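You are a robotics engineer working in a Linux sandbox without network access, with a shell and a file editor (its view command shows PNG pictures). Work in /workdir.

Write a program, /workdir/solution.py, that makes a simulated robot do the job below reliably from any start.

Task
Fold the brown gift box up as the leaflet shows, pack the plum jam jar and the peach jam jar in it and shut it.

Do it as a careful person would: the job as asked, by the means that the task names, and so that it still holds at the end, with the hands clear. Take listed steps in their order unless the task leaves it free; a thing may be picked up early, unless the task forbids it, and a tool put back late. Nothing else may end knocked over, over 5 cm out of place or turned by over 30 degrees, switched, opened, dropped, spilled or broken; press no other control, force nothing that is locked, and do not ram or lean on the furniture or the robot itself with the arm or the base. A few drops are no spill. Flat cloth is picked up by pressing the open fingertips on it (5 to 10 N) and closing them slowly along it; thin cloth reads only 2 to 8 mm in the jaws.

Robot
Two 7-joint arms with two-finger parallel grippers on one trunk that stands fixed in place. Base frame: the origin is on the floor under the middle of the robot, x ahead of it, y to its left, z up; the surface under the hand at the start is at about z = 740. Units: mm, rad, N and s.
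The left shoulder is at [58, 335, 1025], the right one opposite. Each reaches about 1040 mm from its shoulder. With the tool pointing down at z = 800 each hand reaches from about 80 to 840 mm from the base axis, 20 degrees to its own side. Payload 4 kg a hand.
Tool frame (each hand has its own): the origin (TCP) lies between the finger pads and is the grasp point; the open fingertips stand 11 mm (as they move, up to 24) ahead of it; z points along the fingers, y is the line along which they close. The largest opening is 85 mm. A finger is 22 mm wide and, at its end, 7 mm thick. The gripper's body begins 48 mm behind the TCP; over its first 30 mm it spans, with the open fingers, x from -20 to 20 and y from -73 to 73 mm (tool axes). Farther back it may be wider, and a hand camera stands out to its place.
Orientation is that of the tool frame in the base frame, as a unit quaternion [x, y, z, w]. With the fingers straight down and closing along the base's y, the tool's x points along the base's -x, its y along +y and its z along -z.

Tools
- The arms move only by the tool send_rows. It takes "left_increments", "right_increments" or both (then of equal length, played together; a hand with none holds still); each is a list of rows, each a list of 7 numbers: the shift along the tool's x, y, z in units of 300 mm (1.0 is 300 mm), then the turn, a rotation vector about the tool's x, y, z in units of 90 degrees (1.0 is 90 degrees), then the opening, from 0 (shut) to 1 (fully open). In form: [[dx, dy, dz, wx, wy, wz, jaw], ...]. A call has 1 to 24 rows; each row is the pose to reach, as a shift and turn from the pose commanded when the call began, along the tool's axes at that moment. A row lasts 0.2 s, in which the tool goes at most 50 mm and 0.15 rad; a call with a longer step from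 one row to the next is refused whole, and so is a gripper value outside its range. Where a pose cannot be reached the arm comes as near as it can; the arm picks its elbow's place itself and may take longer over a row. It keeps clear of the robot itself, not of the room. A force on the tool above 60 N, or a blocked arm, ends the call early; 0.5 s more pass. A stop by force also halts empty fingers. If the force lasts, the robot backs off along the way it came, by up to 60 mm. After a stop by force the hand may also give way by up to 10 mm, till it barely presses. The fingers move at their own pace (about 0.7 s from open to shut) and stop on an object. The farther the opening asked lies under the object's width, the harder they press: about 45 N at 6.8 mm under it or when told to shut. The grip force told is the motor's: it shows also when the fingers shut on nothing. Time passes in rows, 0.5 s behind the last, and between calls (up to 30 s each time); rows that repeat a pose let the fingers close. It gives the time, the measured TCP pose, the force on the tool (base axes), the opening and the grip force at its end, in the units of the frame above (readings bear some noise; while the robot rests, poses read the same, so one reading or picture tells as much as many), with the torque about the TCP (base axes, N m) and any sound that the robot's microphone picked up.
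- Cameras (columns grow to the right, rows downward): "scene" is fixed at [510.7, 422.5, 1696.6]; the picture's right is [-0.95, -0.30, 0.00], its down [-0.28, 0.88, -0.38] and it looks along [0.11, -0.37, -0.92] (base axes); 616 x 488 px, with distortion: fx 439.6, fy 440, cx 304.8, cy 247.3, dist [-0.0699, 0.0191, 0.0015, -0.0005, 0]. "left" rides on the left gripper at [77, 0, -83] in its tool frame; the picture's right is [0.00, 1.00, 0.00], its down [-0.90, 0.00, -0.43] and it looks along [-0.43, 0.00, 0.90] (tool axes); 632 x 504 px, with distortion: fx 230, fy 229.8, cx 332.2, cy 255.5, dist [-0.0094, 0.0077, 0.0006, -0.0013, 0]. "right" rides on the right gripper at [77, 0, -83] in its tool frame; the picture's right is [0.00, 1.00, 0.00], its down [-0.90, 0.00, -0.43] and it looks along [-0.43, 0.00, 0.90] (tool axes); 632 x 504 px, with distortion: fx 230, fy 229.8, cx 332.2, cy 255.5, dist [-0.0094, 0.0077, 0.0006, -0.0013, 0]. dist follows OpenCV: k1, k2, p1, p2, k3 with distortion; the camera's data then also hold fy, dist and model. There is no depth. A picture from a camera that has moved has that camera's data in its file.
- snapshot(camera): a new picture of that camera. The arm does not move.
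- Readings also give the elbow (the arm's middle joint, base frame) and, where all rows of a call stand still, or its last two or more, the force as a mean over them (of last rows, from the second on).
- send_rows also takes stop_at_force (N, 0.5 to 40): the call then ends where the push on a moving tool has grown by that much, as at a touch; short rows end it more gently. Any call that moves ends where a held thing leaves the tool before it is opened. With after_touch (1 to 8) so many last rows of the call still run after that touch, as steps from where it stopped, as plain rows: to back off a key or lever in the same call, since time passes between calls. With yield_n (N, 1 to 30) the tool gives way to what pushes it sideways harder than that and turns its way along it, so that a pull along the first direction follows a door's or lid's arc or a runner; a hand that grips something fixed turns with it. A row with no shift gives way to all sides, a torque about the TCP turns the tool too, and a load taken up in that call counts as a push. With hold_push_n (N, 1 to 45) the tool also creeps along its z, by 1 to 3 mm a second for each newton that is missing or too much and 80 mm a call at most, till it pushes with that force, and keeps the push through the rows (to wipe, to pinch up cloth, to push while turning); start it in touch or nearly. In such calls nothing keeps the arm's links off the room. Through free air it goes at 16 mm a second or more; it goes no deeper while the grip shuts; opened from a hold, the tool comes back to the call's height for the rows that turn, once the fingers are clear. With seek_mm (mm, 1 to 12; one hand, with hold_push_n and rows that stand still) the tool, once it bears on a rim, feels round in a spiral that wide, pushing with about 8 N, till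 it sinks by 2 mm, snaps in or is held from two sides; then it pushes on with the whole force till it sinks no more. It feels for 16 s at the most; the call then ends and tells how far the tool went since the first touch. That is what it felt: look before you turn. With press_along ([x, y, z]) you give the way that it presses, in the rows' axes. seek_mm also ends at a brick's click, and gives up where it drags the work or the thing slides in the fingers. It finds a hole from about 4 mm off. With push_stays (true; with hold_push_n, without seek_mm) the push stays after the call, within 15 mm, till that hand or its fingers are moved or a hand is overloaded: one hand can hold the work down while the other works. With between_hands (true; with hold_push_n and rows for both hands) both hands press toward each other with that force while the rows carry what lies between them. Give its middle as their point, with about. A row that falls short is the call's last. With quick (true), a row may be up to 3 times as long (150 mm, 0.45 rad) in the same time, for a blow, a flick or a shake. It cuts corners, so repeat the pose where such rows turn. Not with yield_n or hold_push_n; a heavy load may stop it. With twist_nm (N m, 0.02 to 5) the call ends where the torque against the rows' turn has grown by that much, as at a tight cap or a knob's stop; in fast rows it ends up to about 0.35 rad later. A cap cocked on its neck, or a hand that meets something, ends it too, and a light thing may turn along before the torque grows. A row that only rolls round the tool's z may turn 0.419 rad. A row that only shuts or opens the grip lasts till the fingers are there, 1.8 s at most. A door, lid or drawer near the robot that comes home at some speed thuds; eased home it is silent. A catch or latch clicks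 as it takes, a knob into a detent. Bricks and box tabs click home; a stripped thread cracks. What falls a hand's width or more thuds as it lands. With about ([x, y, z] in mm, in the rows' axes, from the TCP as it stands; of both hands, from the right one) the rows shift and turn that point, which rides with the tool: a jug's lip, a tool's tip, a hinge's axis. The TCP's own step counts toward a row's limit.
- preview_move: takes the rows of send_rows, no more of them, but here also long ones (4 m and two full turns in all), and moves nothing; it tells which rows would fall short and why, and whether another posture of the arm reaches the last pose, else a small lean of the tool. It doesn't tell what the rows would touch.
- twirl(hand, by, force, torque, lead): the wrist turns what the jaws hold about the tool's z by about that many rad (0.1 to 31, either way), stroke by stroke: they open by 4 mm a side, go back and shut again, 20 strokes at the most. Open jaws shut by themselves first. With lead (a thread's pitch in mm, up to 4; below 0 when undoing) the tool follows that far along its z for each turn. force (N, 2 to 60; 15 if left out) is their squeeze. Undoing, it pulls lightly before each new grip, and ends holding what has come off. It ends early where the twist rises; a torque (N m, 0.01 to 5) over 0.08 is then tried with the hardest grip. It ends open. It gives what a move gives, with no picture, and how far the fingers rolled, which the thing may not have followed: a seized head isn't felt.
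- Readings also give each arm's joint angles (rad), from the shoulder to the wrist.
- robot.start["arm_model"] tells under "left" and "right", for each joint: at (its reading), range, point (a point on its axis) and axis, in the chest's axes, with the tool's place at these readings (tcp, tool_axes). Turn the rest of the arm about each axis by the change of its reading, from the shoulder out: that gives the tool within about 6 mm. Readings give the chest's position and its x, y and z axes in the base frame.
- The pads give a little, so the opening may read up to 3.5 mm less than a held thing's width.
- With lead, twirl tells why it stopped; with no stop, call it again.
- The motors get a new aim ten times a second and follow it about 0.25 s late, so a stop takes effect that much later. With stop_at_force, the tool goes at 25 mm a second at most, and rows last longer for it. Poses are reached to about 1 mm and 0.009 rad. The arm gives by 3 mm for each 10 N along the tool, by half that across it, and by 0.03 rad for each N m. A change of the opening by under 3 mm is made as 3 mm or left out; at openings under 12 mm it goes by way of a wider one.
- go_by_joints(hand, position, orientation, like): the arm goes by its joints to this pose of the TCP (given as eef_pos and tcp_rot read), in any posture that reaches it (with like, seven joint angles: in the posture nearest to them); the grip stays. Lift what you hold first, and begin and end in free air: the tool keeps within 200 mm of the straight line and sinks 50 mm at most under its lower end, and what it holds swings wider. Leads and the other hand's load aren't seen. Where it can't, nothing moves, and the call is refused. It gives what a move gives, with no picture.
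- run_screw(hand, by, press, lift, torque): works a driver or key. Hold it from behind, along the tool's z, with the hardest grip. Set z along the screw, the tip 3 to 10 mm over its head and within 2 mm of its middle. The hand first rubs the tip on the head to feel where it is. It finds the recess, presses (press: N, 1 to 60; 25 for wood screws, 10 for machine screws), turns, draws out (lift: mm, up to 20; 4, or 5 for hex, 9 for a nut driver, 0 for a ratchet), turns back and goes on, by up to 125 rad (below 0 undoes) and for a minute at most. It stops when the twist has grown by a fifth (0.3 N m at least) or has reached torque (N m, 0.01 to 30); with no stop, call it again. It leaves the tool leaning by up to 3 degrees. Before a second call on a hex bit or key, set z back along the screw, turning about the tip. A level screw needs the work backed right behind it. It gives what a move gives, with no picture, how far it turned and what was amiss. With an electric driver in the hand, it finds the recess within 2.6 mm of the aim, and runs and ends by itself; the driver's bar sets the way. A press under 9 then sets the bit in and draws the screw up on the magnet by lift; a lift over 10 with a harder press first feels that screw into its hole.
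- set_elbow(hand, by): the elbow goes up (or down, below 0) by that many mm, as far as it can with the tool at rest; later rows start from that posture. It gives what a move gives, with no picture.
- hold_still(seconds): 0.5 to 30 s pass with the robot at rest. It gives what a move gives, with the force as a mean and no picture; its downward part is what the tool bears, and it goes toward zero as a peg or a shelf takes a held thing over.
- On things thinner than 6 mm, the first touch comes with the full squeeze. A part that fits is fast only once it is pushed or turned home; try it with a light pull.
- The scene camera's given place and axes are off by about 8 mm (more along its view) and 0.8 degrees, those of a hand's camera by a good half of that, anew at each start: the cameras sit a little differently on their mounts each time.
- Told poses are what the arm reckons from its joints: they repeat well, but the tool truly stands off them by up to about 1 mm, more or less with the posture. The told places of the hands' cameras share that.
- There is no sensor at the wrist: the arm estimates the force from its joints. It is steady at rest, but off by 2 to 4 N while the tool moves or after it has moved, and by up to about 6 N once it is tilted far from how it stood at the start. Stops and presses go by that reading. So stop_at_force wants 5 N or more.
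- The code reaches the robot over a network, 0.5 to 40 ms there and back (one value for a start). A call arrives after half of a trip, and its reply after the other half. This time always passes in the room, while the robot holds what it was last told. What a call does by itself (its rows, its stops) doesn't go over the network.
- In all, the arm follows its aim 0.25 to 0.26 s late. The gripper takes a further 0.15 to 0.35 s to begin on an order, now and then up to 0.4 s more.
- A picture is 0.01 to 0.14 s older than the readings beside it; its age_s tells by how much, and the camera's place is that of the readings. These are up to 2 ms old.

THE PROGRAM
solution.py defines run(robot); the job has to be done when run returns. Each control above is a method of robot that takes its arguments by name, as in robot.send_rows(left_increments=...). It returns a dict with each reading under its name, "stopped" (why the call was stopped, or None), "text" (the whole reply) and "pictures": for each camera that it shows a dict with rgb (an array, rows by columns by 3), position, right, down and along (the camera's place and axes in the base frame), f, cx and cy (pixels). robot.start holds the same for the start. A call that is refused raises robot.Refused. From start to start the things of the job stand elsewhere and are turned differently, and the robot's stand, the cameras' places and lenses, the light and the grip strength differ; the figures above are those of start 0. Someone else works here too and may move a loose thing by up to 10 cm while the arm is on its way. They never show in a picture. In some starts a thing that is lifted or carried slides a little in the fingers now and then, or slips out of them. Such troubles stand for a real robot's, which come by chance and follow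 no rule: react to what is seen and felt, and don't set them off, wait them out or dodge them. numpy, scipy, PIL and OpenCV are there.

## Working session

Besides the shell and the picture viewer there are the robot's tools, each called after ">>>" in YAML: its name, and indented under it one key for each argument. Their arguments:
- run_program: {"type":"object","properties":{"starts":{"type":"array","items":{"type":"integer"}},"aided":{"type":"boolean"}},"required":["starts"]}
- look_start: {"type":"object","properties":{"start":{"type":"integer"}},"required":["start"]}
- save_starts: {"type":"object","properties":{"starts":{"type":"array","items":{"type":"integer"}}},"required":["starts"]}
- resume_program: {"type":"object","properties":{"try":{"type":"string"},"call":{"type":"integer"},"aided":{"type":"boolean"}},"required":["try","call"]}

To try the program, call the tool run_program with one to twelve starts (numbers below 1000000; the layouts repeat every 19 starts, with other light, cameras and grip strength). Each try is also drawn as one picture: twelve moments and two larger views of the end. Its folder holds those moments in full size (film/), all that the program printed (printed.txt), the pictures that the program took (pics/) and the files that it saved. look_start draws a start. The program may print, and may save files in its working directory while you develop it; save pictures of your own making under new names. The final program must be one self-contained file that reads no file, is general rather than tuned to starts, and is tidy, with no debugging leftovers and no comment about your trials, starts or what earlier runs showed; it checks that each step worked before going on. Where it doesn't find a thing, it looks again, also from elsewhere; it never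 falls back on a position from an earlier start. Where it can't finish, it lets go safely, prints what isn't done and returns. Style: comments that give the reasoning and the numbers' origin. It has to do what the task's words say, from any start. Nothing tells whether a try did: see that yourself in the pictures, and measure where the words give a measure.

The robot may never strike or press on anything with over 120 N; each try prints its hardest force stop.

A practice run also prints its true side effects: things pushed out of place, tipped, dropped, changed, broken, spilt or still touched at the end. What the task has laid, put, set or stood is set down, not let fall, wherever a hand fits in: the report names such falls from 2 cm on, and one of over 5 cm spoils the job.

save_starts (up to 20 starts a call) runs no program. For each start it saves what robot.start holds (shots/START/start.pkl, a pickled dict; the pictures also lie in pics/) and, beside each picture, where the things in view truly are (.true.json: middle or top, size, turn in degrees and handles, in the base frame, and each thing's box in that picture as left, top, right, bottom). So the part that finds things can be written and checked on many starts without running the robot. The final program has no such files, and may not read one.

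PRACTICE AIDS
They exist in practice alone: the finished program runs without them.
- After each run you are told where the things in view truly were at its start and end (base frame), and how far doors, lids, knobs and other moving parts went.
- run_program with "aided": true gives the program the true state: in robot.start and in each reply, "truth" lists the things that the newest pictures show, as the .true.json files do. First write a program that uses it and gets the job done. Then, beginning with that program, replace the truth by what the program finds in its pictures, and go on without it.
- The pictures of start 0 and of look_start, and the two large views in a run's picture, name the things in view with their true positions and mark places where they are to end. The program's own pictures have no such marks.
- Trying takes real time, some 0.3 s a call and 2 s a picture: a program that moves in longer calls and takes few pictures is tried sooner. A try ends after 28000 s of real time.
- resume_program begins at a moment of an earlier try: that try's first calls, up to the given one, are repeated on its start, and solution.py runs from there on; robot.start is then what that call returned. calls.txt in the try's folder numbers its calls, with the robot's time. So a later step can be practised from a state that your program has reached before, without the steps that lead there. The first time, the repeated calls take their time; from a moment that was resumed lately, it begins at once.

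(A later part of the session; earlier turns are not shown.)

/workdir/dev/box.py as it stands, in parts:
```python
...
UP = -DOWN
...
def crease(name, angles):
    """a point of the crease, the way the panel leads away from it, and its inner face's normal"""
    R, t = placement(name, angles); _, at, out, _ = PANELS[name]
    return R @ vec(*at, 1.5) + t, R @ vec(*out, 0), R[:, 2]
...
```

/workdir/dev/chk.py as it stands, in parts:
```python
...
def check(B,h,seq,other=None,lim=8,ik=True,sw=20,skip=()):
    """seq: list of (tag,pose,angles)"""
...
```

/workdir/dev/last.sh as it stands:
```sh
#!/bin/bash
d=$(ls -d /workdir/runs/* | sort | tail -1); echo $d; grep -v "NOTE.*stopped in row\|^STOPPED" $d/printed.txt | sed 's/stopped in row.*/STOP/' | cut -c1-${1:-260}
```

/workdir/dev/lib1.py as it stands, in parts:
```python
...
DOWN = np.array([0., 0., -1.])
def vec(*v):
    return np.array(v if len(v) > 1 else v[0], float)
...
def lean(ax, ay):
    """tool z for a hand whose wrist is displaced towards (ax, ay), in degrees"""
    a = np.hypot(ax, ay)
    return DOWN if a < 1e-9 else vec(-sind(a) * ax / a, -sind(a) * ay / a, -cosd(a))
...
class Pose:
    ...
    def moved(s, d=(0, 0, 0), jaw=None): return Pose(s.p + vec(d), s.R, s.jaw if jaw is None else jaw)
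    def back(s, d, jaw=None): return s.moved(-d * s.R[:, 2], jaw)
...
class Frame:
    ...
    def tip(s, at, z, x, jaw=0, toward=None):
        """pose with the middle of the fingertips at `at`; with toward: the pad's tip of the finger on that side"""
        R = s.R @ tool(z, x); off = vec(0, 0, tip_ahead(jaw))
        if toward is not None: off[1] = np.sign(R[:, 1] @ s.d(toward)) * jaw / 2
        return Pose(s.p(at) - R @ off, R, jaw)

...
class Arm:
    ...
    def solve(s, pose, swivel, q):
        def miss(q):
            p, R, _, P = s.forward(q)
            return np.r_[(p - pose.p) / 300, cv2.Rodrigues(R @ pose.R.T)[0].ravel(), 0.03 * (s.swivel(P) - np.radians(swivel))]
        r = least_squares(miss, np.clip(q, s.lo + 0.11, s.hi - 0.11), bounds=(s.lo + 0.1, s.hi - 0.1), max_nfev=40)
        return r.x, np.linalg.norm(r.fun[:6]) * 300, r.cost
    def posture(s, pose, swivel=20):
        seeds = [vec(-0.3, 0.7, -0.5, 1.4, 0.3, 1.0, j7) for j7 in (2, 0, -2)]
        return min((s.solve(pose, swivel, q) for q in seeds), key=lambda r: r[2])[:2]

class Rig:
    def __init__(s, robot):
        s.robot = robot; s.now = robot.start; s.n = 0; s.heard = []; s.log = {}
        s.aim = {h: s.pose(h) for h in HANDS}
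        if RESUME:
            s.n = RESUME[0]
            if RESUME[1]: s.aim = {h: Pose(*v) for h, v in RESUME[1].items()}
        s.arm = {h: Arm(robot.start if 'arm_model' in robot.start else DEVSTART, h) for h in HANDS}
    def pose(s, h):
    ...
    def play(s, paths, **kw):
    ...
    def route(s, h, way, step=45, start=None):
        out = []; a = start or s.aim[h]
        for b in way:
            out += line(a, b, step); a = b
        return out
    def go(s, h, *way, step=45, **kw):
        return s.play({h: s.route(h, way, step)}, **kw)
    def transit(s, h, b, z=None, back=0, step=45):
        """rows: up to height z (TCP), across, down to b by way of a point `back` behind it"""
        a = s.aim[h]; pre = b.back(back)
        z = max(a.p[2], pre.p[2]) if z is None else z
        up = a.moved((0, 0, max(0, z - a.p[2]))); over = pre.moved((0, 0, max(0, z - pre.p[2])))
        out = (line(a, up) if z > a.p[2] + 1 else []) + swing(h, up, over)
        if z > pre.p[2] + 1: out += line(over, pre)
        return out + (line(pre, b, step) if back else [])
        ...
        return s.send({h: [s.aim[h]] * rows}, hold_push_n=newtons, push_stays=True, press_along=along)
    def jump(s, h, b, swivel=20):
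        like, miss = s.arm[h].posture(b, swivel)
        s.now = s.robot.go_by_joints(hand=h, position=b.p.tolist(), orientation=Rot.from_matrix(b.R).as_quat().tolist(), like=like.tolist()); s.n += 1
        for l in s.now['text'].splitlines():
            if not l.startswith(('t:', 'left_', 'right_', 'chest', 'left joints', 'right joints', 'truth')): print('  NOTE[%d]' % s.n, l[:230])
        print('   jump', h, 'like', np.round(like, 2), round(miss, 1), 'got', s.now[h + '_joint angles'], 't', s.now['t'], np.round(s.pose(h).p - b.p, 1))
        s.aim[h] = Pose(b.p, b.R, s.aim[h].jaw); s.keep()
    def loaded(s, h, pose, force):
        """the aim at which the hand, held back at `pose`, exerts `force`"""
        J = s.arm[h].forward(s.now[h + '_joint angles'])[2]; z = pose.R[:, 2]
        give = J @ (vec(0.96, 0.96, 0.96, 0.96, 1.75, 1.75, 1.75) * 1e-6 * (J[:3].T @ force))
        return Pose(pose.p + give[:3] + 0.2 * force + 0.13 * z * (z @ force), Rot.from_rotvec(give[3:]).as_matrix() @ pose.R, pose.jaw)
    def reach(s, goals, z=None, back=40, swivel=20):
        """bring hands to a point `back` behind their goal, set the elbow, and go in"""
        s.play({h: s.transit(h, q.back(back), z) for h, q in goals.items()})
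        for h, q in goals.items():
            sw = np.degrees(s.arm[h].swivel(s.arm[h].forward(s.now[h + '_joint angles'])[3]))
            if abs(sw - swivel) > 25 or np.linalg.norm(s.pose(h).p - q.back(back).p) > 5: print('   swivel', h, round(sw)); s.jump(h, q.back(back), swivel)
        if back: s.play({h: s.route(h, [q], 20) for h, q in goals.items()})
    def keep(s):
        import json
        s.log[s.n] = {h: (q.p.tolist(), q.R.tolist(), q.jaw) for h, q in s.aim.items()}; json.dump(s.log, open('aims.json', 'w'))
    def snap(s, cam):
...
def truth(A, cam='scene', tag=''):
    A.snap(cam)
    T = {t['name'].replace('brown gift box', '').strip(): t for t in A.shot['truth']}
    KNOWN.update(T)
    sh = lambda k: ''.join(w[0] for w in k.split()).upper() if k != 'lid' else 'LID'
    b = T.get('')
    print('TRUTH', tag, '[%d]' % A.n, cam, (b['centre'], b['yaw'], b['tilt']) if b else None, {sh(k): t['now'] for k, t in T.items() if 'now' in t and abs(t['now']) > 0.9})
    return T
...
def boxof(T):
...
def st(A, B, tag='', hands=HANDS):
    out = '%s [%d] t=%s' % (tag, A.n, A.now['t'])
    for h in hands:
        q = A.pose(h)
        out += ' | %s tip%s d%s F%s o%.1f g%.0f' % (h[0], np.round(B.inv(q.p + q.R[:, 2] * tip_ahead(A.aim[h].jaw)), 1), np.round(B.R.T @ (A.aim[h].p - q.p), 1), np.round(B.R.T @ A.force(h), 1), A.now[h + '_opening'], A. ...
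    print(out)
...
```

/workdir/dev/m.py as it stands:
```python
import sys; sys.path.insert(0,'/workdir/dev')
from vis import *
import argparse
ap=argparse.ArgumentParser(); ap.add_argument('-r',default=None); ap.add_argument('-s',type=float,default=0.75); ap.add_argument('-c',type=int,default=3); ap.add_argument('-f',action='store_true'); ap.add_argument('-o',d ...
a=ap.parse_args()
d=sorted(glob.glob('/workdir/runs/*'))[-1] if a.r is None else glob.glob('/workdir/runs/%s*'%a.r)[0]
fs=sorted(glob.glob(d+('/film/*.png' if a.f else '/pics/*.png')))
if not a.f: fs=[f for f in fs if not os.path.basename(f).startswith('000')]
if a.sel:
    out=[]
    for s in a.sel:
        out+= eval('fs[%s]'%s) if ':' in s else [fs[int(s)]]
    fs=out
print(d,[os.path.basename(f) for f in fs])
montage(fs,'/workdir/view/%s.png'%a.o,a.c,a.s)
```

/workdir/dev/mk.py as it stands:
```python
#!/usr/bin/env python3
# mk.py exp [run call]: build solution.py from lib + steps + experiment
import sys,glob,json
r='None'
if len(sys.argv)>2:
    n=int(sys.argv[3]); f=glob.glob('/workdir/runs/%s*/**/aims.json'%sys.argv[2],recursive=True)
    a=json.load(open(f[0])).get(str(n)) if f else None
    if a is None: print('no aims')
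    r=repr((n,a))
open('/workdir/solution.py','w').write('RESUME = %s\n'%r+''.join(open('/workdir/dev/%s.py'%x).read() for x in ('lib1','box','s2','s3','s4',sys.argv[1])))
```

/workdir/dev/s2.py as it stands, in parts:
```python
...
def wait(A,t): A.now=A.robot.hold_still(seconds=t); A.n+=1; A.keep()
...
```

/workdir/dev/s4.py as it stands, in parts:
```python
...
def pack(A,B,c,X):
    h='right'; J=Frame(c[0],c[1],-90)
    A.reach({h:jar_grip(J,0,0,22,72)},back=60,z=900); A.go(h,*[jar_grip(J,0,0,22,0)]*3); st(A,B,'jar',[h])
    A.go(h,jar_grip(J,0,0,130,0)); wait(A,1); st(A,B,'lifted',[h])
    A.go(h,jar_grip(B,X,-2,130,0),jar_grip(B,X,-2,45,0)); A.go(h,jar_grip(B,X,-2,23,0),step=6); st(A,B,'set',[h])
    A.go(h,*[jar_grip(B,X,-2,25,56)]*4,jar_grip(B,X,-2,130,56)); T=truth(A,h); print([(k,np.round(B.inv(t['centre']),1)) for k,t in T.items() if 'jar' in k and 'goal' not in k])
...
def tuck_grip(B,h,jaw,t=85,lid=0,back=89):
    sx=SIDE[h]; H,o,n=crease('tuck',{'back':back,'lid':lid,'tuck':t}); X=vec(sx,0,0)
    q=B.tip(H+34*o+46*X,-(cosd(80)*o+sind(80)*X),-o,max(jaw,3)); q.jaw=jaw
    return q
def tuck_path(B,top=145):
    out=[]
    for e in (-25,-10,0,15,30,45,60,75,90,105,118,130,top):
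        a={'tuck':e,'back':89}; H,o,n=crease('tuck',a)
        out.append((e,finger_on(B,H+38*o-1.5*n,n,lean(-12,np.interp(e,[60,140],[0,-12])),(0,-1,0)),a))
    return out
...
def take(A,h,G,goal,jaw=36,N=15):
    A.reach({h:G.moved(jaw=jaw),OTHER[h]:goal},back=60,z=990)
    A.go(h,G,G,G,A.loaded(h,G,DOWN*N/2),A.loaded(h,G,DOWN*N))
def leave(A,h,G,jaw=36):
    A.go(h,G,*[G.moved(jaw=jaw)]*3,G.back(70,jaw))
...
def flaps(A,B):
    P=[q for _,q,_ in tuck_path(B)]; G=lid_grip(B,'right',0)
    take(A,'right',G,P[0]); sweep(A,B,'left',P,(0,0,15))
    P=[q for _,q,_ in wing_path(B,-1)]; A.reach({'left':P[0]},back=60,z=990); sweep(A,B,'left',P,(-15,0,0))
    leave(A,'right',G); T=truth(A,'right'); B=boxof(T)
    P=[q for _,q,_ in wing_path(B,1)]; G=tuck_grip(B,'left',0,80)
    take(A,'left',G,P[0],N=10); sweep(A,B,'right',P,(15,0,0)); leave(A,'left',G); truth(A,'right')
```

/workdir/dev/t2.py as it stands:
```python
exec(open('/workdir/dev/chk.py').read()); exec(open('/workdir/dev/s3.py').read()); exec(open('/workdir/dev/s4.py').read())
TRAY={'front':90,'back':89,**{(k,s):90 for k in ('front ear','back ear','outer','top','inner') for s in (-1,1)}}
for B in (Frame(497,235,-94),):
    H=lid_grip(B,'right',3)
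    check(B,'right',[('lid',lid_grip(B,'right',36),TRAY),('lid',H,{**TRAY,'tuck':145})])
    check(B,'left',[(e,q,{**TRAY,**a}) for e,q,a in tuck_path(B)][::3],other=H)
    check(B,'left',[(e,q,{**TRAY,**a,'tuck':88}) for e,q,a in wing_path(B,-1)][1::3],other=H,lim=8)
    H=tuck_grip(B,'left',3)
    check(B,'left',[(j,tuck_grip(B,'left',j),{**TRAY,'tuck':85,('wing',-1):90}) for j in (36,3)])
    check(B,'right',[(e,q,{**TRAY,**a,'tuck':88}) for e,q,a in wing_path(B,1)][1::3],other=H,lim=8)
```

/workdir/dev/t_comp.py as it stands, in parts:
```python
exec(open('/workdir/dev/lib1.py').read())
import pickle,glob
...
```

```bash
cd /workdir; python3 - <<'E'
s=open('dev/lib1.py').read()
s=s.replace('''class Rig:''','''    def follow(s, path, swivel, q):
        """posture at the path's start, and how well the arm can follow it from there (0: with room to spare)"""
        bad = 0; first = None
        for pose in path:
            q, miss, _ = s.solve(pose, swivel, q)
            first = q if first is None else first
            bad = max(bad, miss / 5 + max(0, 0.3 - min((q - s.lo).min(), (s.hi - q).min())))
        return first, bad
    def plan(s, path, swivel, now):
        path = path[:-1:3] + path[-1:]
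        seeds = [vec(now)] + [vec(-0.3 * s.side, 0.8, -0.5, 1.6, j5, j6, j7) for j5, j6 in ((0, 0.8), (0, -0.8), (1.6, 0.8), (-1.6, 0.8), (1.6, -0.8), (-1.6, -0.8)) for j7 in (1.5, -1.5)]
        best = None
        for q in seeds:
            q, bad = s.follow(path, swivel, q); cost = bad + 0.02 * np.abs(q - now).max()
            if best is None or cost < best[0]: best = cost, q, bad
            if best[0] < 0.02: break
        return best[1:]

class Rig:''')
s=s.replace('''    def jump(s, h, b, swivel=20):
        like, miss = s.arm[h].posture(b, swivel)''','''    def jump(s, h, b, like):
        miss = 0''')
i=s.index("    def reach("); j=s.index("    def keep(")
s=s[:i]+'''    def reach(s, goals, z=None, back=40, swivel=20):
        """bring hands to a point `back` behind their goal, set the elbow, and go in"""
        goals = {h: q if isinstance(q, list) else [q] for h, q in goals.items()}
        s.play({h: s.transit(h, q[0].back(back), z) for h, q in goals.items()})
        for h, q in goals.items():
            now = vec(s.now[h + '_joint angles']); pre = q[0].back(back)
            like, bad = s.arm[h].plan([pre] * 3 + q, swivel, now)
            if np.abs(like - now).max() > 0.6 or np.linalg.norm(s.pose(h).p - pre.p) > 5: print('   from', h, now, round(bad, 2)); s.jump(h, pre, like)
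        if back: s.play({h: s.route(h, q[:1], 20) for h, q in goals.items()})
'''+s[j:]
open('dev/lib1.py','w').write(s)
s=open('dev/s4.py').read()
s=s.replace("lean(-12,np.interp(e,[60,140],[0,-12])),(0,-1,0)","lean(-10,np.interp(e,[60,140],[0,-12])),(1,0,0)")
s=s.replace("q=B.tip(H+34*o+46*X","q=B.tip(H+37*o+46*X")
s=s.replace("take(A,'right',G,P[0])","take(A,'right',G,P)").replace("A.reach({'left':P[0]},back=60,z=990)","A.reach({'left':P},back=60,z=990)").replace("take(A,'left',G,P[0],N=10)","take(A,'left',G,P,jaw=20,N=10)").replace("leave(A,'left',G)","leave(A,'left',G,20)")
open('dev/s4.py','w').write(s)
E
python3 dev/t2.py | sed -n '3,7p;13,14p'
cat > dev/e18.py <<'E'
def run(robot):
    A=Rig(robot); B=Frame(496.6,234.6,-94.2)
    A.go('left',A.aim['left'].moved((0,160,150))); A.go('right',A.aim['right'].moved((-20,-30,100)))
    pack(A,B,(549,-171),-33); pack(A,B,(636,-196),33)
    B=boxof(truth(A,'right')); print(B.c,B.yaw)
    flaps(A,B)
E
python3 dev/mk.py e18 032 177
```

```text
-25 |  q[-0.2  0.7 -0.5  1.3  0.1  1.2  1.4] sw20 w[ 589  287 1264] | f+/tuck -1.5 | other 68
15 |  q[-0.3  0.6 -0.6  1.4  0.1  1.2  1.4] sw20 w[ 560  289 1277] | f+/tuck 0.2 | other 78
60 |  q[-0.3  0.5 -0.6  1.5  0.1  1.1  1.3] sw20 w[ 529  291 1263] | f+/tuck 0.0 | other 66
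105 |  q[-0.4  0.5 -0.7  1.8  0.2  0.8  1.3] sw20 w[ 481  294 1230] | f+/tuck 0.8 | f-/tuck -0.0 | other 49
145 |  q[-0.4  0.5 -0.7  1.9  0.3  0.7  1.3] sw20 w[ 461  295 1204] | f-/tuck 0.0 | other 44
36 |  q[-0.8  1.2 -0.4  1.6 -0.9  1.5  1. ] sw20 w[486 610 919] | f-/wingL -1.4 | link/wingL -1.2
3 |  q[-0.8  1.2 -0.4  1.6 -0.9  1.5  0.9] sw20 w[486 611 919] | f+/tuck -0.0 | f-/tuck -0.0 | link/wingL 5.2
```

```bash
cd /workdir; sed -i "s/\[0,-12\])),(1,0,0)/[0,-12])),(0,1,0)/" dev/s4.py; python3 dev/t2.py | sed -n '3,7p'; python3 dev/mk.py e18 032 177
```

```text
-25 |  q[-0.2  0.7 -0.5  1.3  0.1  1.2 -0.2] sw20 w[ 589  287 1265] | f+/tuck -1.5 | f-/tuck -1.5 | other 75
15 |  q[-0.3  0.6 -0.6  1.4  0.1  1.2 -0.2] sw20 w[ 561  289 1277] | f+/tuck 0.3 | f-/tuck -0.0 | other 80
60 |  q[-0.3  0.5 -0.6  1.5  0.1  1.1 -0.2] sw20 w[ 530  291 1264] | f+/tuck 1.0 | f-/tuck -0.0 | other 75
105 |  q[-0.4  0.5 -0.7  1.8  0.2  0.8 -0.3] sw20 w[ 481  294 1230] | f+/tuck 1.1 | f-/tuck 0.0 | other 64
145 |  q[-0.4  0.5 -0.7  1.9  0.3  0.7 -0.3] sw20 w[ 459  295 1205] | f+/tuck 0.7 | f-/tuck 0.0 | other 56
```

>>> resume_program:
  try: "032_start3"
  call: 177
  aided: true

```text
start 3: the program ran to its end; ended at 469 s after 51 calls; force stops 0; side effects: none; picture: runs/033_start3/film.png
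truly, at the start (base frame, mm): brown gift box middle [572.0, 196.0, 741.0], turned -90.0 degrees; plum jam jar middle [549.0, -171.0, 763.0], turned -87.0 degrees; brown gift box inside top [576.0, 196.0, 743.0], turned -90.0 degrees; peach jam jar middle [636.0, -196.0, 763.0], turned -86.0 degrees; brown gift box left front ear middle [488.0, 310.0, 741.0], turned to -0.0 degrees (shut 90.0, open 0.0); brown gift box front wall middle [487.0, 197.0, 741.0], turned to 0.0 degrees (shut 90.0, open 0.0); brown gift box left outer wall middle [573.0, 321.0, 741.0], turned to -0.0 degrees (shut 90.0, open 0.0); brown gift box left wall top middle [573.0, 356.0, 741.0], turned to 0.0 degrees (shut 90.0, open 0.0); brown gift box left inner wall middle [573.0, 390.0, 741.0], turned to 0.0 degrees (shut 90.0, open 0.0); brown gift box right inner wall middle [571.0, 2.0, 741.0], turned to 0.0 degrees (shut 90.0, open 0.0); brown gift box right front ear middle [487.0, 83.0, 741.0], turned to -0.0 degrees (shut 90.0, open 0.0); brown gift box left back ear middle [657.0, 310.0, 741.0], turned to 0.0 degrees (shut 90.0, open 0.0); brown gift box back wall middle [658.0, 196.0, 741.0], turned to -0.0 degrees (shut 90.0, open 0.0); brown gift box right wall top middle [571.0, 36.0, 741.0], turned to 0.0 degrees (shut 90.0, open 0.0); brown gift box right outer wall middle [571.0, 71.0, 741.0], turned to -0.0 degrees (shut 90.0, open 0.0); brown gift box right back ear middle [656.0, 82.0, 741.0], turned to 0.0 degrees (shut 90.0, open 0.0)
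truly, at the end (base frame, mm): brown gift box middle [506.0, 229.0, 741.0], turned -89.0 degrees; plum jam jar middle [503.0, 267.0, 766.0], turned -86.0 degrees; brown gift box inside top [510.0, 229.0, 743.0], turned -89.0 degrees; peach jam jar middle [493.0, 203.0, 766.0], turned -90.0 degrees; brown gift box left lid wing middle [536.0, 312.0, 858.0], turned to 89.3 degrees (shut 90.0, open 0.0); brown gift box right lid wing middle [540.0, 147.0, 858.0], turned to 87.5 degrees (shut 90.0, open 0.0); brown gift box left wall top middle [504.0, 319.0, 804.0], turned to 92.7 degrees (shut 90.0, open 0.0); brown gift box right wall top middle [508.0, 139.0, 804.0], turned to 93.7 degrees (shut 90.0, open 0.0); brown gift box tuck flap middle [534.0, 229.0, 914.0], turned to 80.1 degrees (shut 90.0, open 0.0); brown gift box left outer wall middle [504.0, 322.0, 773.0], turned to 89.6 degrees (shut 90.0, open 0.0); brown gift box left inner wall middle [504.0, 315.0, 773.0], turned to 86.6 degrees (shut 90.0, open 0.0); brown gift box left back ear middle [534.0, 320.0, 772.0], turned to 89.5 degrees (shut 90.0, open 0.0); brown gift box left front ear middle [474.0, 318.0, 771.0], turned to 89.5 degrees (shut 90.0, open 0.0); brown gift box lid middle [561.0, 230.0, 857.0], turned to -0.9 degrees (shut 90.0, open 0.0); brown gift box right outer wall middle [508.0, 135.0, 773.0], turned to 89.6 degrees (shut 90.0, open 0.0); brown gift box right inner wall middle [508.0, 142.0, 773.0], turned to 85.7 degrees (shut 90.0, open 0.0)
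truly, parts that move: brown gift box left front ear turns from 90 (shut) to 0 (open) degrees: -0 at the start, -0 to 89.5 on the way, 89.5 at the end; brown gift box front wall turns from 90 (shut) to 0 (open) degrees: 0 at the start, 0 to 90.6 on the way, 90.4 at the end; brown gift box left outer wall turns from 90 (shut) to 0 (open) degrees: -0 at the start, -0 to 90.3 on the way, 89.6 at the end; brown gift box left wall top turns from 90 (shut) to 0 (open) degrees: 0 at the start, 0 to 94.9 on the way, 92.7 at the end; brown gift box left inner wall turns from 90 (shut) to 0 (open) degrees: 0 at the start, 0 to 97.9 on the way, 86.6 at the end; brown gift box right inner wall turns from 90 (shut) to 0 (open) degrees: 0 at the start, 0 to 109.3 on the way, 85.7 at the end; brown gift box right front ear turns from 90 (shut) to 0 (open) degrees: -0 at the start, -0 to 149.1 on the way, 89.5 at the end; brown gift box left back ear turns from 90 (shut) to 0 (open) degrees: 0 at the start, 0 to 89.5 on the way, 89.5 at the end
.7, 'BW': 89.9, 'FW': 90.4, 'LIW': 86.6}
TRUTH free [207] left ([505.0, 229.0, 741.0], -88.0, 0) {'TF': 83.9, 'RWT': 93.7, 'RBE': 89.5, 'RIW': 85.7, 'ROW': 89.6, 'BW': 90.0, 'FW': 90.4, 'LWT': 92.7, 'LIW': 86.6}
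   from left [-1.005  1.407 -1.264  1.086  0.211  1.424  1.707] 0.0
   jump left like [-0.74  1.1  -0.37  1.1   2.57 -1.53 -0.93] 0 got [-0.714, 1.098, -0.3, 1.098, 2.517, -1.557, -0.895] t 414.6 [ 0.1  0.1 -1. ]
   joints left [-0.654, 1.096, -0.302, 1.229, 2.477, -1.414, -0.845] [353.2, 562.1, 1218.9]
   joints right [0.18, 0.988, -0.356, 1.44, -1.171, 0.764, 2.166] [406.1, -273.2, 1257.9]
max [212] t=426.6 | l tip[-56.5  34.2 112.5] d[0.5 0.1 0.2] F[-2.6  1.1  3.7] o0.0 g23 | r tip[ 68.6  56.6 132.4] d[  1.7  -1.5 -12. ] F[ 0.3  1.5 14.8] o3.0 g28
TRUTH max [213] left ([506.0, 229.0, 742.0], -89.0, 0) {'LLW': 152.2, 'LWT': 92.7, 'LID': -1.0, 'TF': 83.9, 'LIW': 86.6, 'LOW': 89.6, 'RWT': 93.7, 'RBE': 89.5, 'BW': 89.9, 'RIW': 85.7, 'ROW': 89.6}
TRUTH free [215] left ([506.0, 229.0, 741.0], -89.0, 0) {'TF': 83.9, 'RWT': 93.7, 'RBE': 89.5, 'LLW': 89.3, 'RIW': 85.7, 'ROW': 89.6, 'LWT': 92.7, 'RFE': 89.5, 'BW': 89.9, 'LOW': 89.6}
TRUTH  [217] right ([506.0, 229.0, 741.0], -89.0, 0) {'LLW': 89.3, 'LWT': 92.7, 'RWT': 93.7, 'TF': 83.9, 'RBE': 89.5, 'LOW': 89.6, 'LIW': 86.6, 'ROW': 89.6, 'RIW': 85.7, 'RFE': 89.5}
   from right [ 0.052  0.97  -0.293  1.408 -1.089  0.918  2.164] 0.0
   jump right like [-0.    0.99 -0.4   1.41  2.14 -0.86 -1.02] 0 got [0.019, 0.981, -0.356, 1.41, 2.096, -0.885, -1.0] t 448.8 [ 0.1 -0.2  0.4]
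   joints right [0.112, 1.054, -0.363, 1.36, 2.051, -0.806, -0.986] [423.0, -295.0, 1233.9]
   joints left [-0.696, 1.103, -0.152, 1.682, 2.035, -1.578, -2.129] [344.0, 575.0, 1216.0]
max [223] t=463.3 | l tip[-46.6  20.7 174.9] d[-0.1 -0.5 -4.3] F[-0.5  4.1 11.8] o3.0 g28 | r tip[ 56.7  34.2 113.4] d[-0.6  0.1 -0.6] F[ 0.6 -0.4  1.2] o0.0 g27
TRUTH max [224] right ([506.0, 229.0, 741.0], -88.0, 0) {'RLW': 149.2, 'LLW': 89.3, 'RWT': 93.7, 'TF': 81.5, 'LID': -1.1, 'RIW': 85.7, 'RBE': 89.5, 'ROW': 89.6, 'RFE': 89.5, 'LWT': 92.7, 'BW': 89.8, 'FW': 90.4}
TRUTH free [226] right ([506.0, 229.0, 741.0], -89.0, 0) {'LLW': 89.3, 'TF': 81.3, 'LWT': 92.7, 'RLW': 87.5, 'RWT': 93.7, 'LIW': 86.6, 'LOW': 89.6, 'LBE': 89.5, 'LFE': 89.5, 'ROW': 89.6, 'BW': 89.8}
TRUTH  [228] right ([506.0, 229.0, 741.0], -89.0, 0) {'LLW': 89.3, 'RLW': 87.5, 'LWT': 92.7, 'RWT': 93.7, 'TF': 80.1, 'LOW': 89.6, 'LIW': 86.6, 'LBE': 89.5, 'LFE': 89.5, 'ROW': 89.6, 'RIW': 85.7}
```

```bash
cd /workdir; dev/last.sh 250 | head -24; python3 dev/m.py -s 0.7 -c 3
```

```text
/workdir/runs/033_start3
jar [182] t=345.8 | r tip[399.7  88.6  19.3] d[0.5 0.1 0.3] F[1.1 1.  0.3] o47.9 g33
lifted [184] t=348.5 | r tip[399.7  88.4 127.1] d[0.5 0.3 0.5] F[-0.3 -2.4 -1.9] o47.9 g32
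set [186] t=353.1 | r tip[-33.5   5.   21.9] d[ 0.6 -0.3 -1.3] F[ 1.4 -0.1  3.2] o47.9 g33
TRUTH  [188] right ([497.0, 235.0, 742.0], -94.0, 0) {'LWT': 92.7, 'LIW': 86.6, 'LOW': 89.6, 'FW': 90.4, 'BW': 89.2, 'RWT': 94.9, 'RIW': 85.5, 'ROW': 89.6}
[('plum jam jar', array([-34.4,  -1.1,  26. ])), ('peach jam jar', array([419.2, 170.6,  23. ]))]
jar [191] t=362.0 | r tip[418.6 177.4  19. ] d[ 0.1 -0.3  0.6] F[0.1 0.3 0.7] o47.9 g32
lifted [193] t=364.7 | r tip[418.1 177.1 126.8] d[0.6 0.1 0.8] F[-0.3 -0.8 -1.8] o47.9 g32
set [195] t=369.1 | r tip[32.4  5.3 21.6] d[ 0.6 -0.6 -1. ] F[ 0.2 -0.1  2.5] o47.9 g33
TRUTH  [197] right ([506.0, 229.0, 741.0], -88.0, 0) {'LID': -1.5, 'RWT': 93.7, 'FW': 90.4, 'RIW': 85.7, 'ROW': 89.6, 'BW': 89.2, 'RBE': 89.5, 'LWT': 92.7, 'LIW': 86.6}
[('plum jam jar', array([-33.8,   3.9,  26. ])), ('peach jam jar', array([31.8, -1.3, 26. ]))]
TRUTH  [198] right ([506.0, 229.0, 741.0], -88.0, 0) {'LID': -1.5, 'RWT': 93.7, 'FW': 90.4, 'RIW': 85.7, 'ROW': 89.6, 'BW': 89.2, 'RBE': 89.5, 'LWT': 92.7, 'LIW': 86.6}
[506.02720888 229.23876229 740.        ] -88.21851380201075
   from left [ 0.387  0.6    0.627  1.213 -0.515  1.464  0.188] 0.0
   jump left like [-0.22  0.62 -0.52  1.18  0.13  1.37 -0.27] 0 got [-0.22, 0.618, -0.529, 1.18, 0.131, 1.37, -0.271] t 380.4 [-0.2 -0.5 -0.2]
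   joints left [-0.202, 0.66, -0.508, 1.302, 0.143, 1.208, -0.283] [309.0, 388.0, 1359.1]
   joints right [0.183, 0.984, -0.351, 1.44, -1.169, 0.763, 2.161] [405.0, -272.0, 1258.9]
max [204] t=395.1 | l tip[  0.5  26.  147.2] d[-0.4  0.9 -3.3] F[-0.  -0.9  6.7] o0.0 g23 | r tip[ 68.   56.2 132.6] d[  2.3  -1.2 -12.2] F[-0.7  1.7 14.2] o3.0 g27
TRUTH max [205] left ([504.0, 229.0, 742.0], -88.0, 0) {'TF': 142.2, 'RWT': 93.7, 'RBE': 89.5, 'RIW': 85.7, 'ROW': 89.6, 'LWT': 92.7, 'BW': 89.9, 'FW': 90.4, 'LIW': 86.6}
TRUTH free [207] left ([505.0, 229.0, 741.0], -88.0, 0) {'TF': 83.9, 'RWT': 93.7, 'RBE': 89.5, 'RIW': 85.7, 'ROW': 89.6, 'BW': 90.0, 'FW': 90.4, 'LWT': 92.7, 'LIW': 86.6}
   from left [-1.005  1.407 -1.264  1.086  0.211  1.424  1.707] 0.0
   jump left like [-0.74  1.1  -0.37  1.1   2.57 -1.53 -0.93] 0 got [-0.714, 1.098, -0.3, 1.098, 2.517, -1.557, -0.895] t 414.6 [ 0.1  0.1 -1. ]
   joints left [-0.654, 1.096, -0.302, 1.229, 2.477, -1.414, -0.845] [353.2, 562.1, 1218.9]
   joints right [0.18, 0.988, -0.356, 1.44, -1.171, 0.764, 2.166] [406.1, -273.2, 1257.9]
/workdir/runs/033_start3 ['220_left.png', '232_right.png', '242_right.png', '243_right.png', '251_left.png', '253_left.png', '260_left.png', '262_left.png', '264_right.png', '272_right.png', '274_right.png', '276_right.png']
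```

View /workdir/view/a.png

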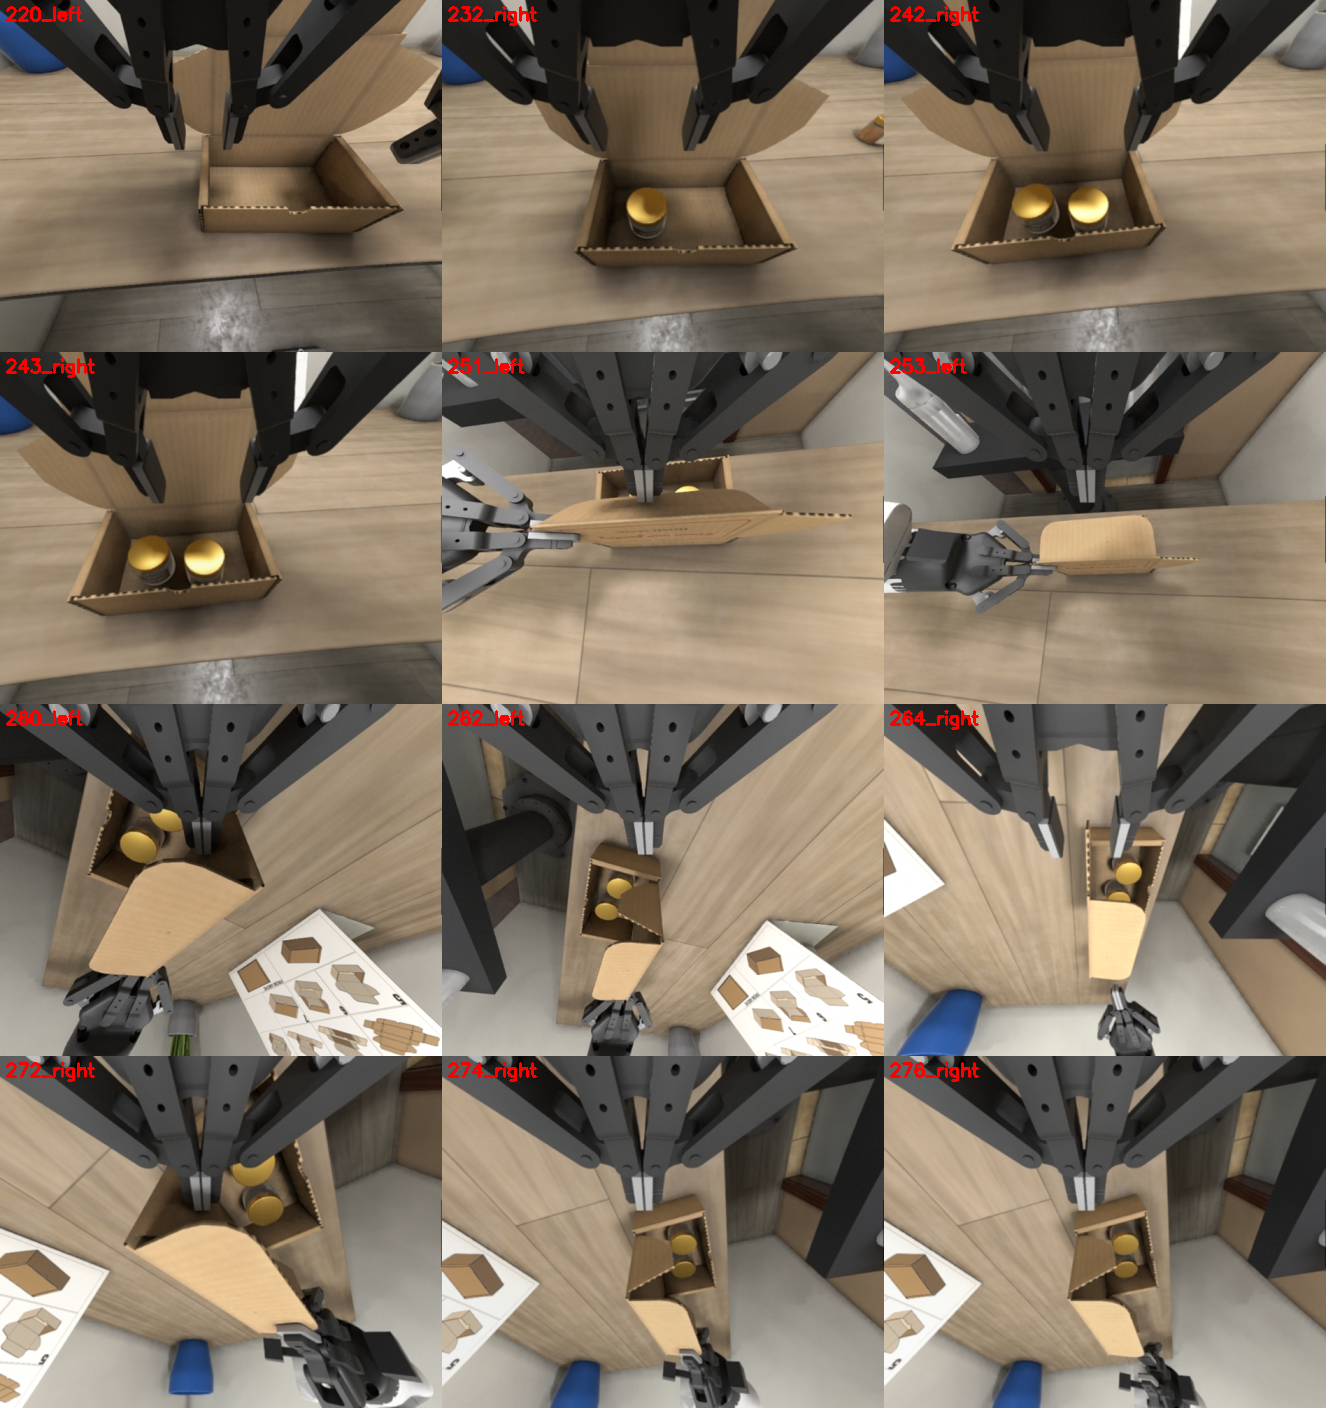

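```bash
cd /workdir; cat >> dev/s4.py <<'E'
def straddle(B,lid,tuck,t,jaw=None,d=46,back=89.5):
    a={'back':back,'lid':lid,'tuck':tuck}; H,o,n=crease('lid',a); C,u,m=crease('tuck',a)
    rear=C-d*o-1.5*n; z=lean(0,t); y=np.cross((1,0,0),z); y*=-np.sign(y[1])
    if jaw is None: jaw=((C-1.5*m-rear)@m)/(y@m)
    return B.tip(rear,z,(1,0,0),min(85,jaw),toward=(0,1,0))
SHUT=[(-12,80,20,85),(0,80,24,85),(12,80,28,85),(22,80,32,85),(26,80,31,None),(28,90,26,None),(30,100,20,None),(32,113,13,None),(39,113,6,None),(45,113,0,None),(52,113,-7,None),(58,113,-13,None),(62,113,-16,None),(66,113,-16,None),
      (67,100,-8,62),(68,100,0,85),(75,95,0,85),(82,92,0,85),(90,90,0,85)]
E
cat > dev/t2.py <<'E'
exec(open('/workdir/dev/chk.py').read()); exec(open('/workdir/dev/s3.py').read()); exec(open('/workdir/dev/s4.py').read())
TRAY={'front':90,'back':89.5,**{(k,s):90 for k in ('wing','front ear','back ear','outer','top','inner') for s in (-1,1)}}
for B in (Frame(506,229,-88.6),):
    check(B,'left',[((r,round(straddle(B,*r).jaw)),straddle(B,*r),{**TRAY,'lid':max(0,r[0]),'tuck':r[1]}) for r in SHUT],lim=6)
E
python3 dev/t2.py
```

```text
((-12, 80, 20, 85), 85) |  q[-0.   0.9 -0.4  1.2  0.2  1.5  1.2] sw20 w[ 644  233 1177] | f+/tuck 1.6
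((0, 80, 24, 85), 85) |  q[-0.   0.9 -0.4  1.1  0.2  1.6  1.2] sw20 w[ 654  233 1173] | f-/lid -0.0
((12, 80, 28, 85), 85) |  q[-0.   0.9 -0.4  1.1  0.2  1.6  1.2] sw20 w[ 663  233 1165] | f-/lid -0.0
((22, 80, 32, 85), 85) |  q[-0.   1.  -0.4  1.1  0.1  1.7  1.2] sw20 w[ 674  233 1154] | f-/lid -0.0
((26, 80, 31, None), 64) |  q[-0.   1.  -0.4  1.   0.2  1.7  1.2] sw20 w[ 678  233 1155] | f+/tuck -0.0 | f-/lid -0.0
((28, 90, 26, None), 59) |  q[-0.   0.9 -0.4  1.2  0.2  1.6  1.2] sw20 w[ 652  233 1165] | f+/tuck 0.0 | f-/lid -0.0
((30, 100, 20, None), 55) |  q[-0.1  0.8 -0.5  1.3  0.2  1.4  1.2] sw20 w[ 620  232 1175] | f+/tuck -0.0 | f-/lid -0.0
((32, 113, 13, None), 48) |  q[-0.1  0.7 -0.5  1.4  0.3  1.3  1.1] sw20 w[ 582  231 1183] | f+/tuck 0.0 | f-/lid -0.0
((39, 113, 6, None), 48) |  q[-0.1  0.7 -0.5  1.6  0.3  1.1  1. ] sw20 w[ 536  230 1183] | f+/tuck -0.0 | f-/lid 0.0
((45, 113, 0, None), 48) |  q[-0.2  0.6 -0.6  1.8  0.4  0.9  0.9] sw20 w[ 497  229 1178] | f+/tuck -0.0 | f-/lid 0.0
((52, 113, -7, None), 48) |  q[-0.2  0.6 -0.6  1.9  0.6  0.7  0.8] sw20 w[ 452  228 1167] | f+/tuck -0.0 | f-/lid -0.0
((58, 113, -13, None), 48) |  q[-0.2  0.5 -0.7  2.   0.8  0.6  0.5] sw20 w[ 414  227 1154] | f+/tuck -0.0 | f-/lid 0.0
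((62, 113, -16, None), 48) |  q[-0.2  0.5 -0.7  2.1  1.   0.5  0.4] sw20 w[ 396  226 1145] | f+/tuck -0.0 | f-/lid -0.0
((66, 113, -16, None), 47) |  q[-0.2  0.5 -0.7  2.1  1.   0.5  0.3] sw20 w[ 395  226 1142] | f+/tuck -0.0 | f-/lid -0.0
((67, 100, -8, 62), 62) |  q[-0.2  0.6 -0.6  2.   0.7  0.6  0.7] sw20 w[ 431  227 1149] | f-/lid -0.0
((68, 100, 0, 85), 85) |  q[-0.2  0.6 -0.6  1.9  0.5  0.8  0.9] sw20 w[ 465  228 1148] | f-/lid -0.0
((75, 95, 0, 85), 85) |  q[-0.2  0.6 -0.6  1.9  0.5  0.8  0.8] sw20 w[ 462  228 1142] | f-/lid -0.0
((82, 92, 0, 85), 85) |  q[-0.1  0.6 -0.6  1.9  0.5  0.7  0.8] sw20 w[ 461  228 1135] | f-/lid -0.0
((90, 90, 0, 85), 85) |  q[-0.1  0.6 -0.6  1.9  0.5  0.7  0.8] sw20 w[ 460  228 1127] | f-/lid -0.0
```

```bash
cd /workdir; cat > dev/e19.py <<'E'
def run(robot):
    A=Rig(robot); B=Frame(506,229,-88.6); h='left'; P=[straddle(B,*r) for r in SHUT]
    V=B.tip((190,-70,110),lean(55,-15),UP)
    A.reach({'right':V},back=0,z=950); A.reach({h:P},back=70,z=1030); truth(A,'right')
    for a,b in ((1,4),(4,8),(8,12),(12,14),(14,16),(16,19)):
        A.go(h,*[q for q in P[a:b] for _ in range(2)],step=8); st(A,B,str(SHUT[b-1]),[h]); truth(A,'right')
    A.go(h,P[-1].moved((0,0,-3)),A.loaded(h,P[-1],DOWN*15)); wait(A,3); st(A,B,'press',[h]); truth(A,'right')
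    A.go(h,P[-1],P[-1].moved((0,0,30)),step=6); truth(A,'right');  A.go(h,P[-1].moved((0,0,130))); wait(A,3); truth(A,'right')
E
python3 dev/mk.py e19 033 228
```

```text
(no output)
```

>>> resume_program:
  try: "033_start3"
  call: 228
  aided: true

```text
start 3: the program ran to its end; ended at 527 s after 27 calls; force stops 0; side effects: none; picture: runs/034_start3/film.png
truly, at the start (base frame, mm): brown gift box middle [572.0, 196.0, 741.0], turned -90.0 degrees; plum jam jar middle [549.0, -171.0, 763.0], turned -87.0 degrees; brown gift box inside top [576.0, 196.0, 743.0], turned -90.0 degrees; peach jam jar middle [636.0, -196.0, 763.0], turned -86.0 degrees; brown gift box left front ear middle [488.0, 310.0, 741.0], turned to -0.0 degrees (shut 90.0, open 0.0); brown gift box front wall middle [487.0, 197.0, 741.0], turned to 0.0 degrees (shut 90.0, open 0.0); brown gift box left outer wall middle [573.0, 321.0, 741.0], turned to -0.0 degrees (shut 90.0, open 0.0); brown gift box left wall top middle [573.0, 356.0, 741.0], turned to 0.0 degrees (shut 90.0, open 0.0); brown gift box left inner wall middle [573.0, 390.0, 741.0], turned to 0.0 degrees (shut 90.0, open 0.0); brown gift box right inner wall middle [571.0, 2.0, 741.0], turned to 0.0 degrees (shut 90.0, open 0.0); brown gift box right front ear middle [487.0, 83.0, 741.0], turned to -0.0 degrees (shut 90.0, open 0.0); brown gift box left back ear middle [657.0, 310.0, 741.0], turned to 0.0 degrees (shut 90.0, open 0.0); brown gift box back wall middle [658.0, 196.0, 741.0], turned to -0.0 degrees (shut 90.0, open 0.0); brown gift box right wall top middle [571.0, 36.0, 741.0], turned to 0.0 degrees (shut 90.0, open 0.0); brown gift box right outer wall middle [571.0,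 71.0, 741.0], turned to -0.0 degrees (shut 90.0, open 0.0); brown gift box right back ear middle [656.0, 82.0, 741.0], turned to 0.0 degrees (shut 90.0, open 0.0)
truly, at the end (base frame, mm): brown gift box middle [466.0, 233.0, 741.0], turned -89.0 degrees; plum jam jar middle [466.0, 274.0, 766.0], turned -85.0 degrees; peach jam jar middle [451.0, 208.0, 766.0], turned -91.0 degrees; brown gift box tuck flap middle [445.0, 232.0, 886.0], turned to 84.0 degrees (shut 90.0, open 0.0); brown gift box lid middle [495.0, 233.0, 851.0], turned to 27.9 degrees (shut 90.0, open 0.0); brown gift box right lid wing middle [498.0, 128.0, 851.0], turned to -0.1 degrees (shut 90.0, open 0.0); brown gift box left lid wing middle [473.0, 315.0, 840.0], turned to 89.0 degrees (shut 90.0, open 0.0); brown gift box right wall top middle [468.0, 142.0, 804.0], turned to 93.5 degrees (shut 90.0, open 0.0); brown gift box right outer wall middle [468.0, 139.0, 773.0], turned to 89.6 degrees (shut 90.0, open 0.0); brown gift box right inner wall middle [468.0, 146.0, 773.0], turned to 85.8 degrees (shut 90.0, open 0.0); brown gift box left wall top middle [464.0, 323.0, 804.0], turned to 92.6 degrees (shut 90.0, open 0.0); brown gift box front wall middle [413.0, 231.0, 773.0], turned to 90.9 degrees (shut 90.0, open 0.0); brown gift box back wall middle [520.0, 234.0, 773.0], turned to 90.1 degrees (shut 90.0, open 0.0); brown gift box left inner wall middle [464.0, 319.0, 773.0], turned to 86.8 degrees (shut 90.0, open 0.0); brown gift box left outer wall middle [464.0, 326.0, 773.0], turned to 89.6 degrees (shut 90.0, open 0.0); brown gift box left front ear middle [434.0, 322.0, 771.0], turned to 89.5 degrees (shut 90.0, open 0.0)
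truly, parts that move: brown gift box left front ear turns from 90 (shut) to 0 (open) degrees: -0 at the start, -0 to 89.5 on the way, 89.5 at the end; brown gift box front wall turns from 90 (shut) to 0 (open) degrees: 0 at the start, 0 to 91.2 on the way, 90.9 at the end; brown gift box left outer wall turns from 90 (shut) to 0 (open) degrees: -0 at the start, -0 to 89.6 on the way, 89.6 at the end; brown gift box left wall top turns from 90 (shut) to 0 (open) degrees: 0 at the start, 0 to 92.7 on the way, 92.6 at the end; brown gift box left inner wall turns from 90 (shut) to 0 (open) degrees: 0 at the start, 0 to 86.8 on the way, 86.8 at the end; brown gift box right inner wall turns from 90 (shut) to 0 (open) degrees: 0 at the start, 0 to 85.8 on the way, 85.8 at the end; brown gift box right front ear turns from 90 (shut) to 0 (open) degrees: -0 at the start, -0 to 89.5 on the way, 89.5 at the end; brown gift box left back ear turns from 90 (shut) to 0 (open) degrees: 0 at the start, 0 to 89.5 on the way, 89.5 at the end
'RWT': 93.6, 'LWT': 92.7, 'FW': 90.4, 'RIW': 85.7, 'ROW': 89.6, 'LIW': 86.7, 'LBE': 89.5}
  NOTE[236] stopped in row 9 (left hand): the held thing left the tool; the commanded pose is now the measured one
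(32, 113, 13, None) [237] t=505.9 | l tip[  0.1   1.2 121. ] d[-0.   0.6 -0.4] F[ 1.2 -1.4  3.3] o48.3 g1
TRUTH  [238] right ([467.0, 232.0, 741.0], -88.0, 0) {'TF': 129.2, 'LID': -4.4, 'LLW': 89.0, 'BW': 88.0, 'RWT': 93.6, 'LWT': 92.6, 'RIW': 85.8, 'LBE': 89.5, 'FW': 90.4, 'ROW': 89.6, 'LIW': 86.7}
(58, 113, -13, None) [239] t=508.9 | l tip[  0.3 -16.8  93.5] d[-0.3 -0.6 -1.8] F[-0.1  1.1  8.9] o48.6 g2
TRUTH  [240] right ([467.0, 232.0, 741.0], -88.0, 0) {'LID': 15.9, 'TF': 132.0, 'LLW': 89.0, 'BW': 91.2, 'RWT': 93.5, 'FW': 90.4, 'LWT': 92.6, 'RIW': 85.8, 'ROW': 89.6, 'LIW': 86.7, 'LOW': 89.6}
  NOTE[241] stopped in row 4 (left hand): the held thing left the tool; the commanded pose is now the measured one
(66, 113, -16, None) [242] t=512.1 | l tip[  0.1 -20.6  89.4] d[-0.   0.3 -5.7] F[-2.1 -3.7 17. ] o46.7 g0
TRUTH  [243] right ([467.0, 232.0, 741.0], -88.0, 0) {'LID': 23.0, 'TF': 133.7, 'LLW': 89.0, 'BW': 90.8, 'RWT': 93.5, 'FW': 90.4, 'LWT': 92.6, 'RIW': 85.8, 'ROW': 89.6, 'LIW': 86.7, 'LOW': 89.6}
(68, 100, 0, 85) [244] t=513.8 | l tip[  0.3 -38.6  97.3] d[-0.2 -2.5 -9.1] F[-2.8 -3.3 21.6] o85.5 g0
TRUTH  [245] right ([467.0, 232.0, 746.0], -89.0, 4) {'LID': 34.3, 'TF': 90.7, 'FW': 90.4, 'LLW': 89.0, 'RWT': 93.5, 'BW': 88.3, 'LWT': 92.6, 'RIW': 85.8, 'ROW': 89.6, 'LIW': 86.8, 'LOW': 89.6}
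(90, 90, 0, 85) [246] t=515.7 | l tip[  0.6 -34.9  87.6] d[ -0.6 -10.5 -21. ] F[-5.3  0.6 41.8] o86.6 g1
TRUTH  [247] right ([468.0, 232.0, 752.0], -88.0, 11) {'LID': 49.6, 'TF': 86.6, 'FW': 90.7, 'BW': 88.3, 'LLW': 89.0, 'RWT': 93.5, 'RIW': 85.8, 'LWT': 92.6, 'ROW': 89.6, 'LIW': 86.8, 'LOW': 89.6}
press [249] t=520.3 | l tip[  0.9 -35.5  86.4] d[ -1.8 -12.6 -27.9] F[-5.2 -0.1 55.1] o87.0 g1
TRUTH  [250] right ([468.0, 232.0, 751.0], -88.0, 10) {'LID': 50.7, 'TF': 86.4, 'FW': 91.2, 'BW': 87.4, 'LLW': 89.0, 'RWT': 93.5, 'RIW': 85.8, 'LWT': 92.6, 'ROW': 89.6, 'LIW': 86.8, 'LOW': 89.6}
TRUTH  [252] right ([466.0, 233.0, 741.0], -89.0, 0) {'LID': 30.7, 'TF': 87.6, 'FW': 91.0, 'LLW': 89.0, 'RWT': 93.5, 'BW': 90.1, 'LWT': 92.6, 'RIW': 85.8, 'ROW': 89.6, 'LIW': 86.8, 'LOW': 89.6}
TRUTH  [255] right ([466.0, 233.0, 741.0], -89.0, 0) {'TF': 84.0, 'LID': 27.9, 'LLW': 89.0, 'RWT': 93.5, 'ROW': 89.6, 'RIW': 85.8, 'LWT': 92.6, 'FW': 90.9, 'BW': 90.1, 'LIW': 86.8, 'LOW': 89.6}
```

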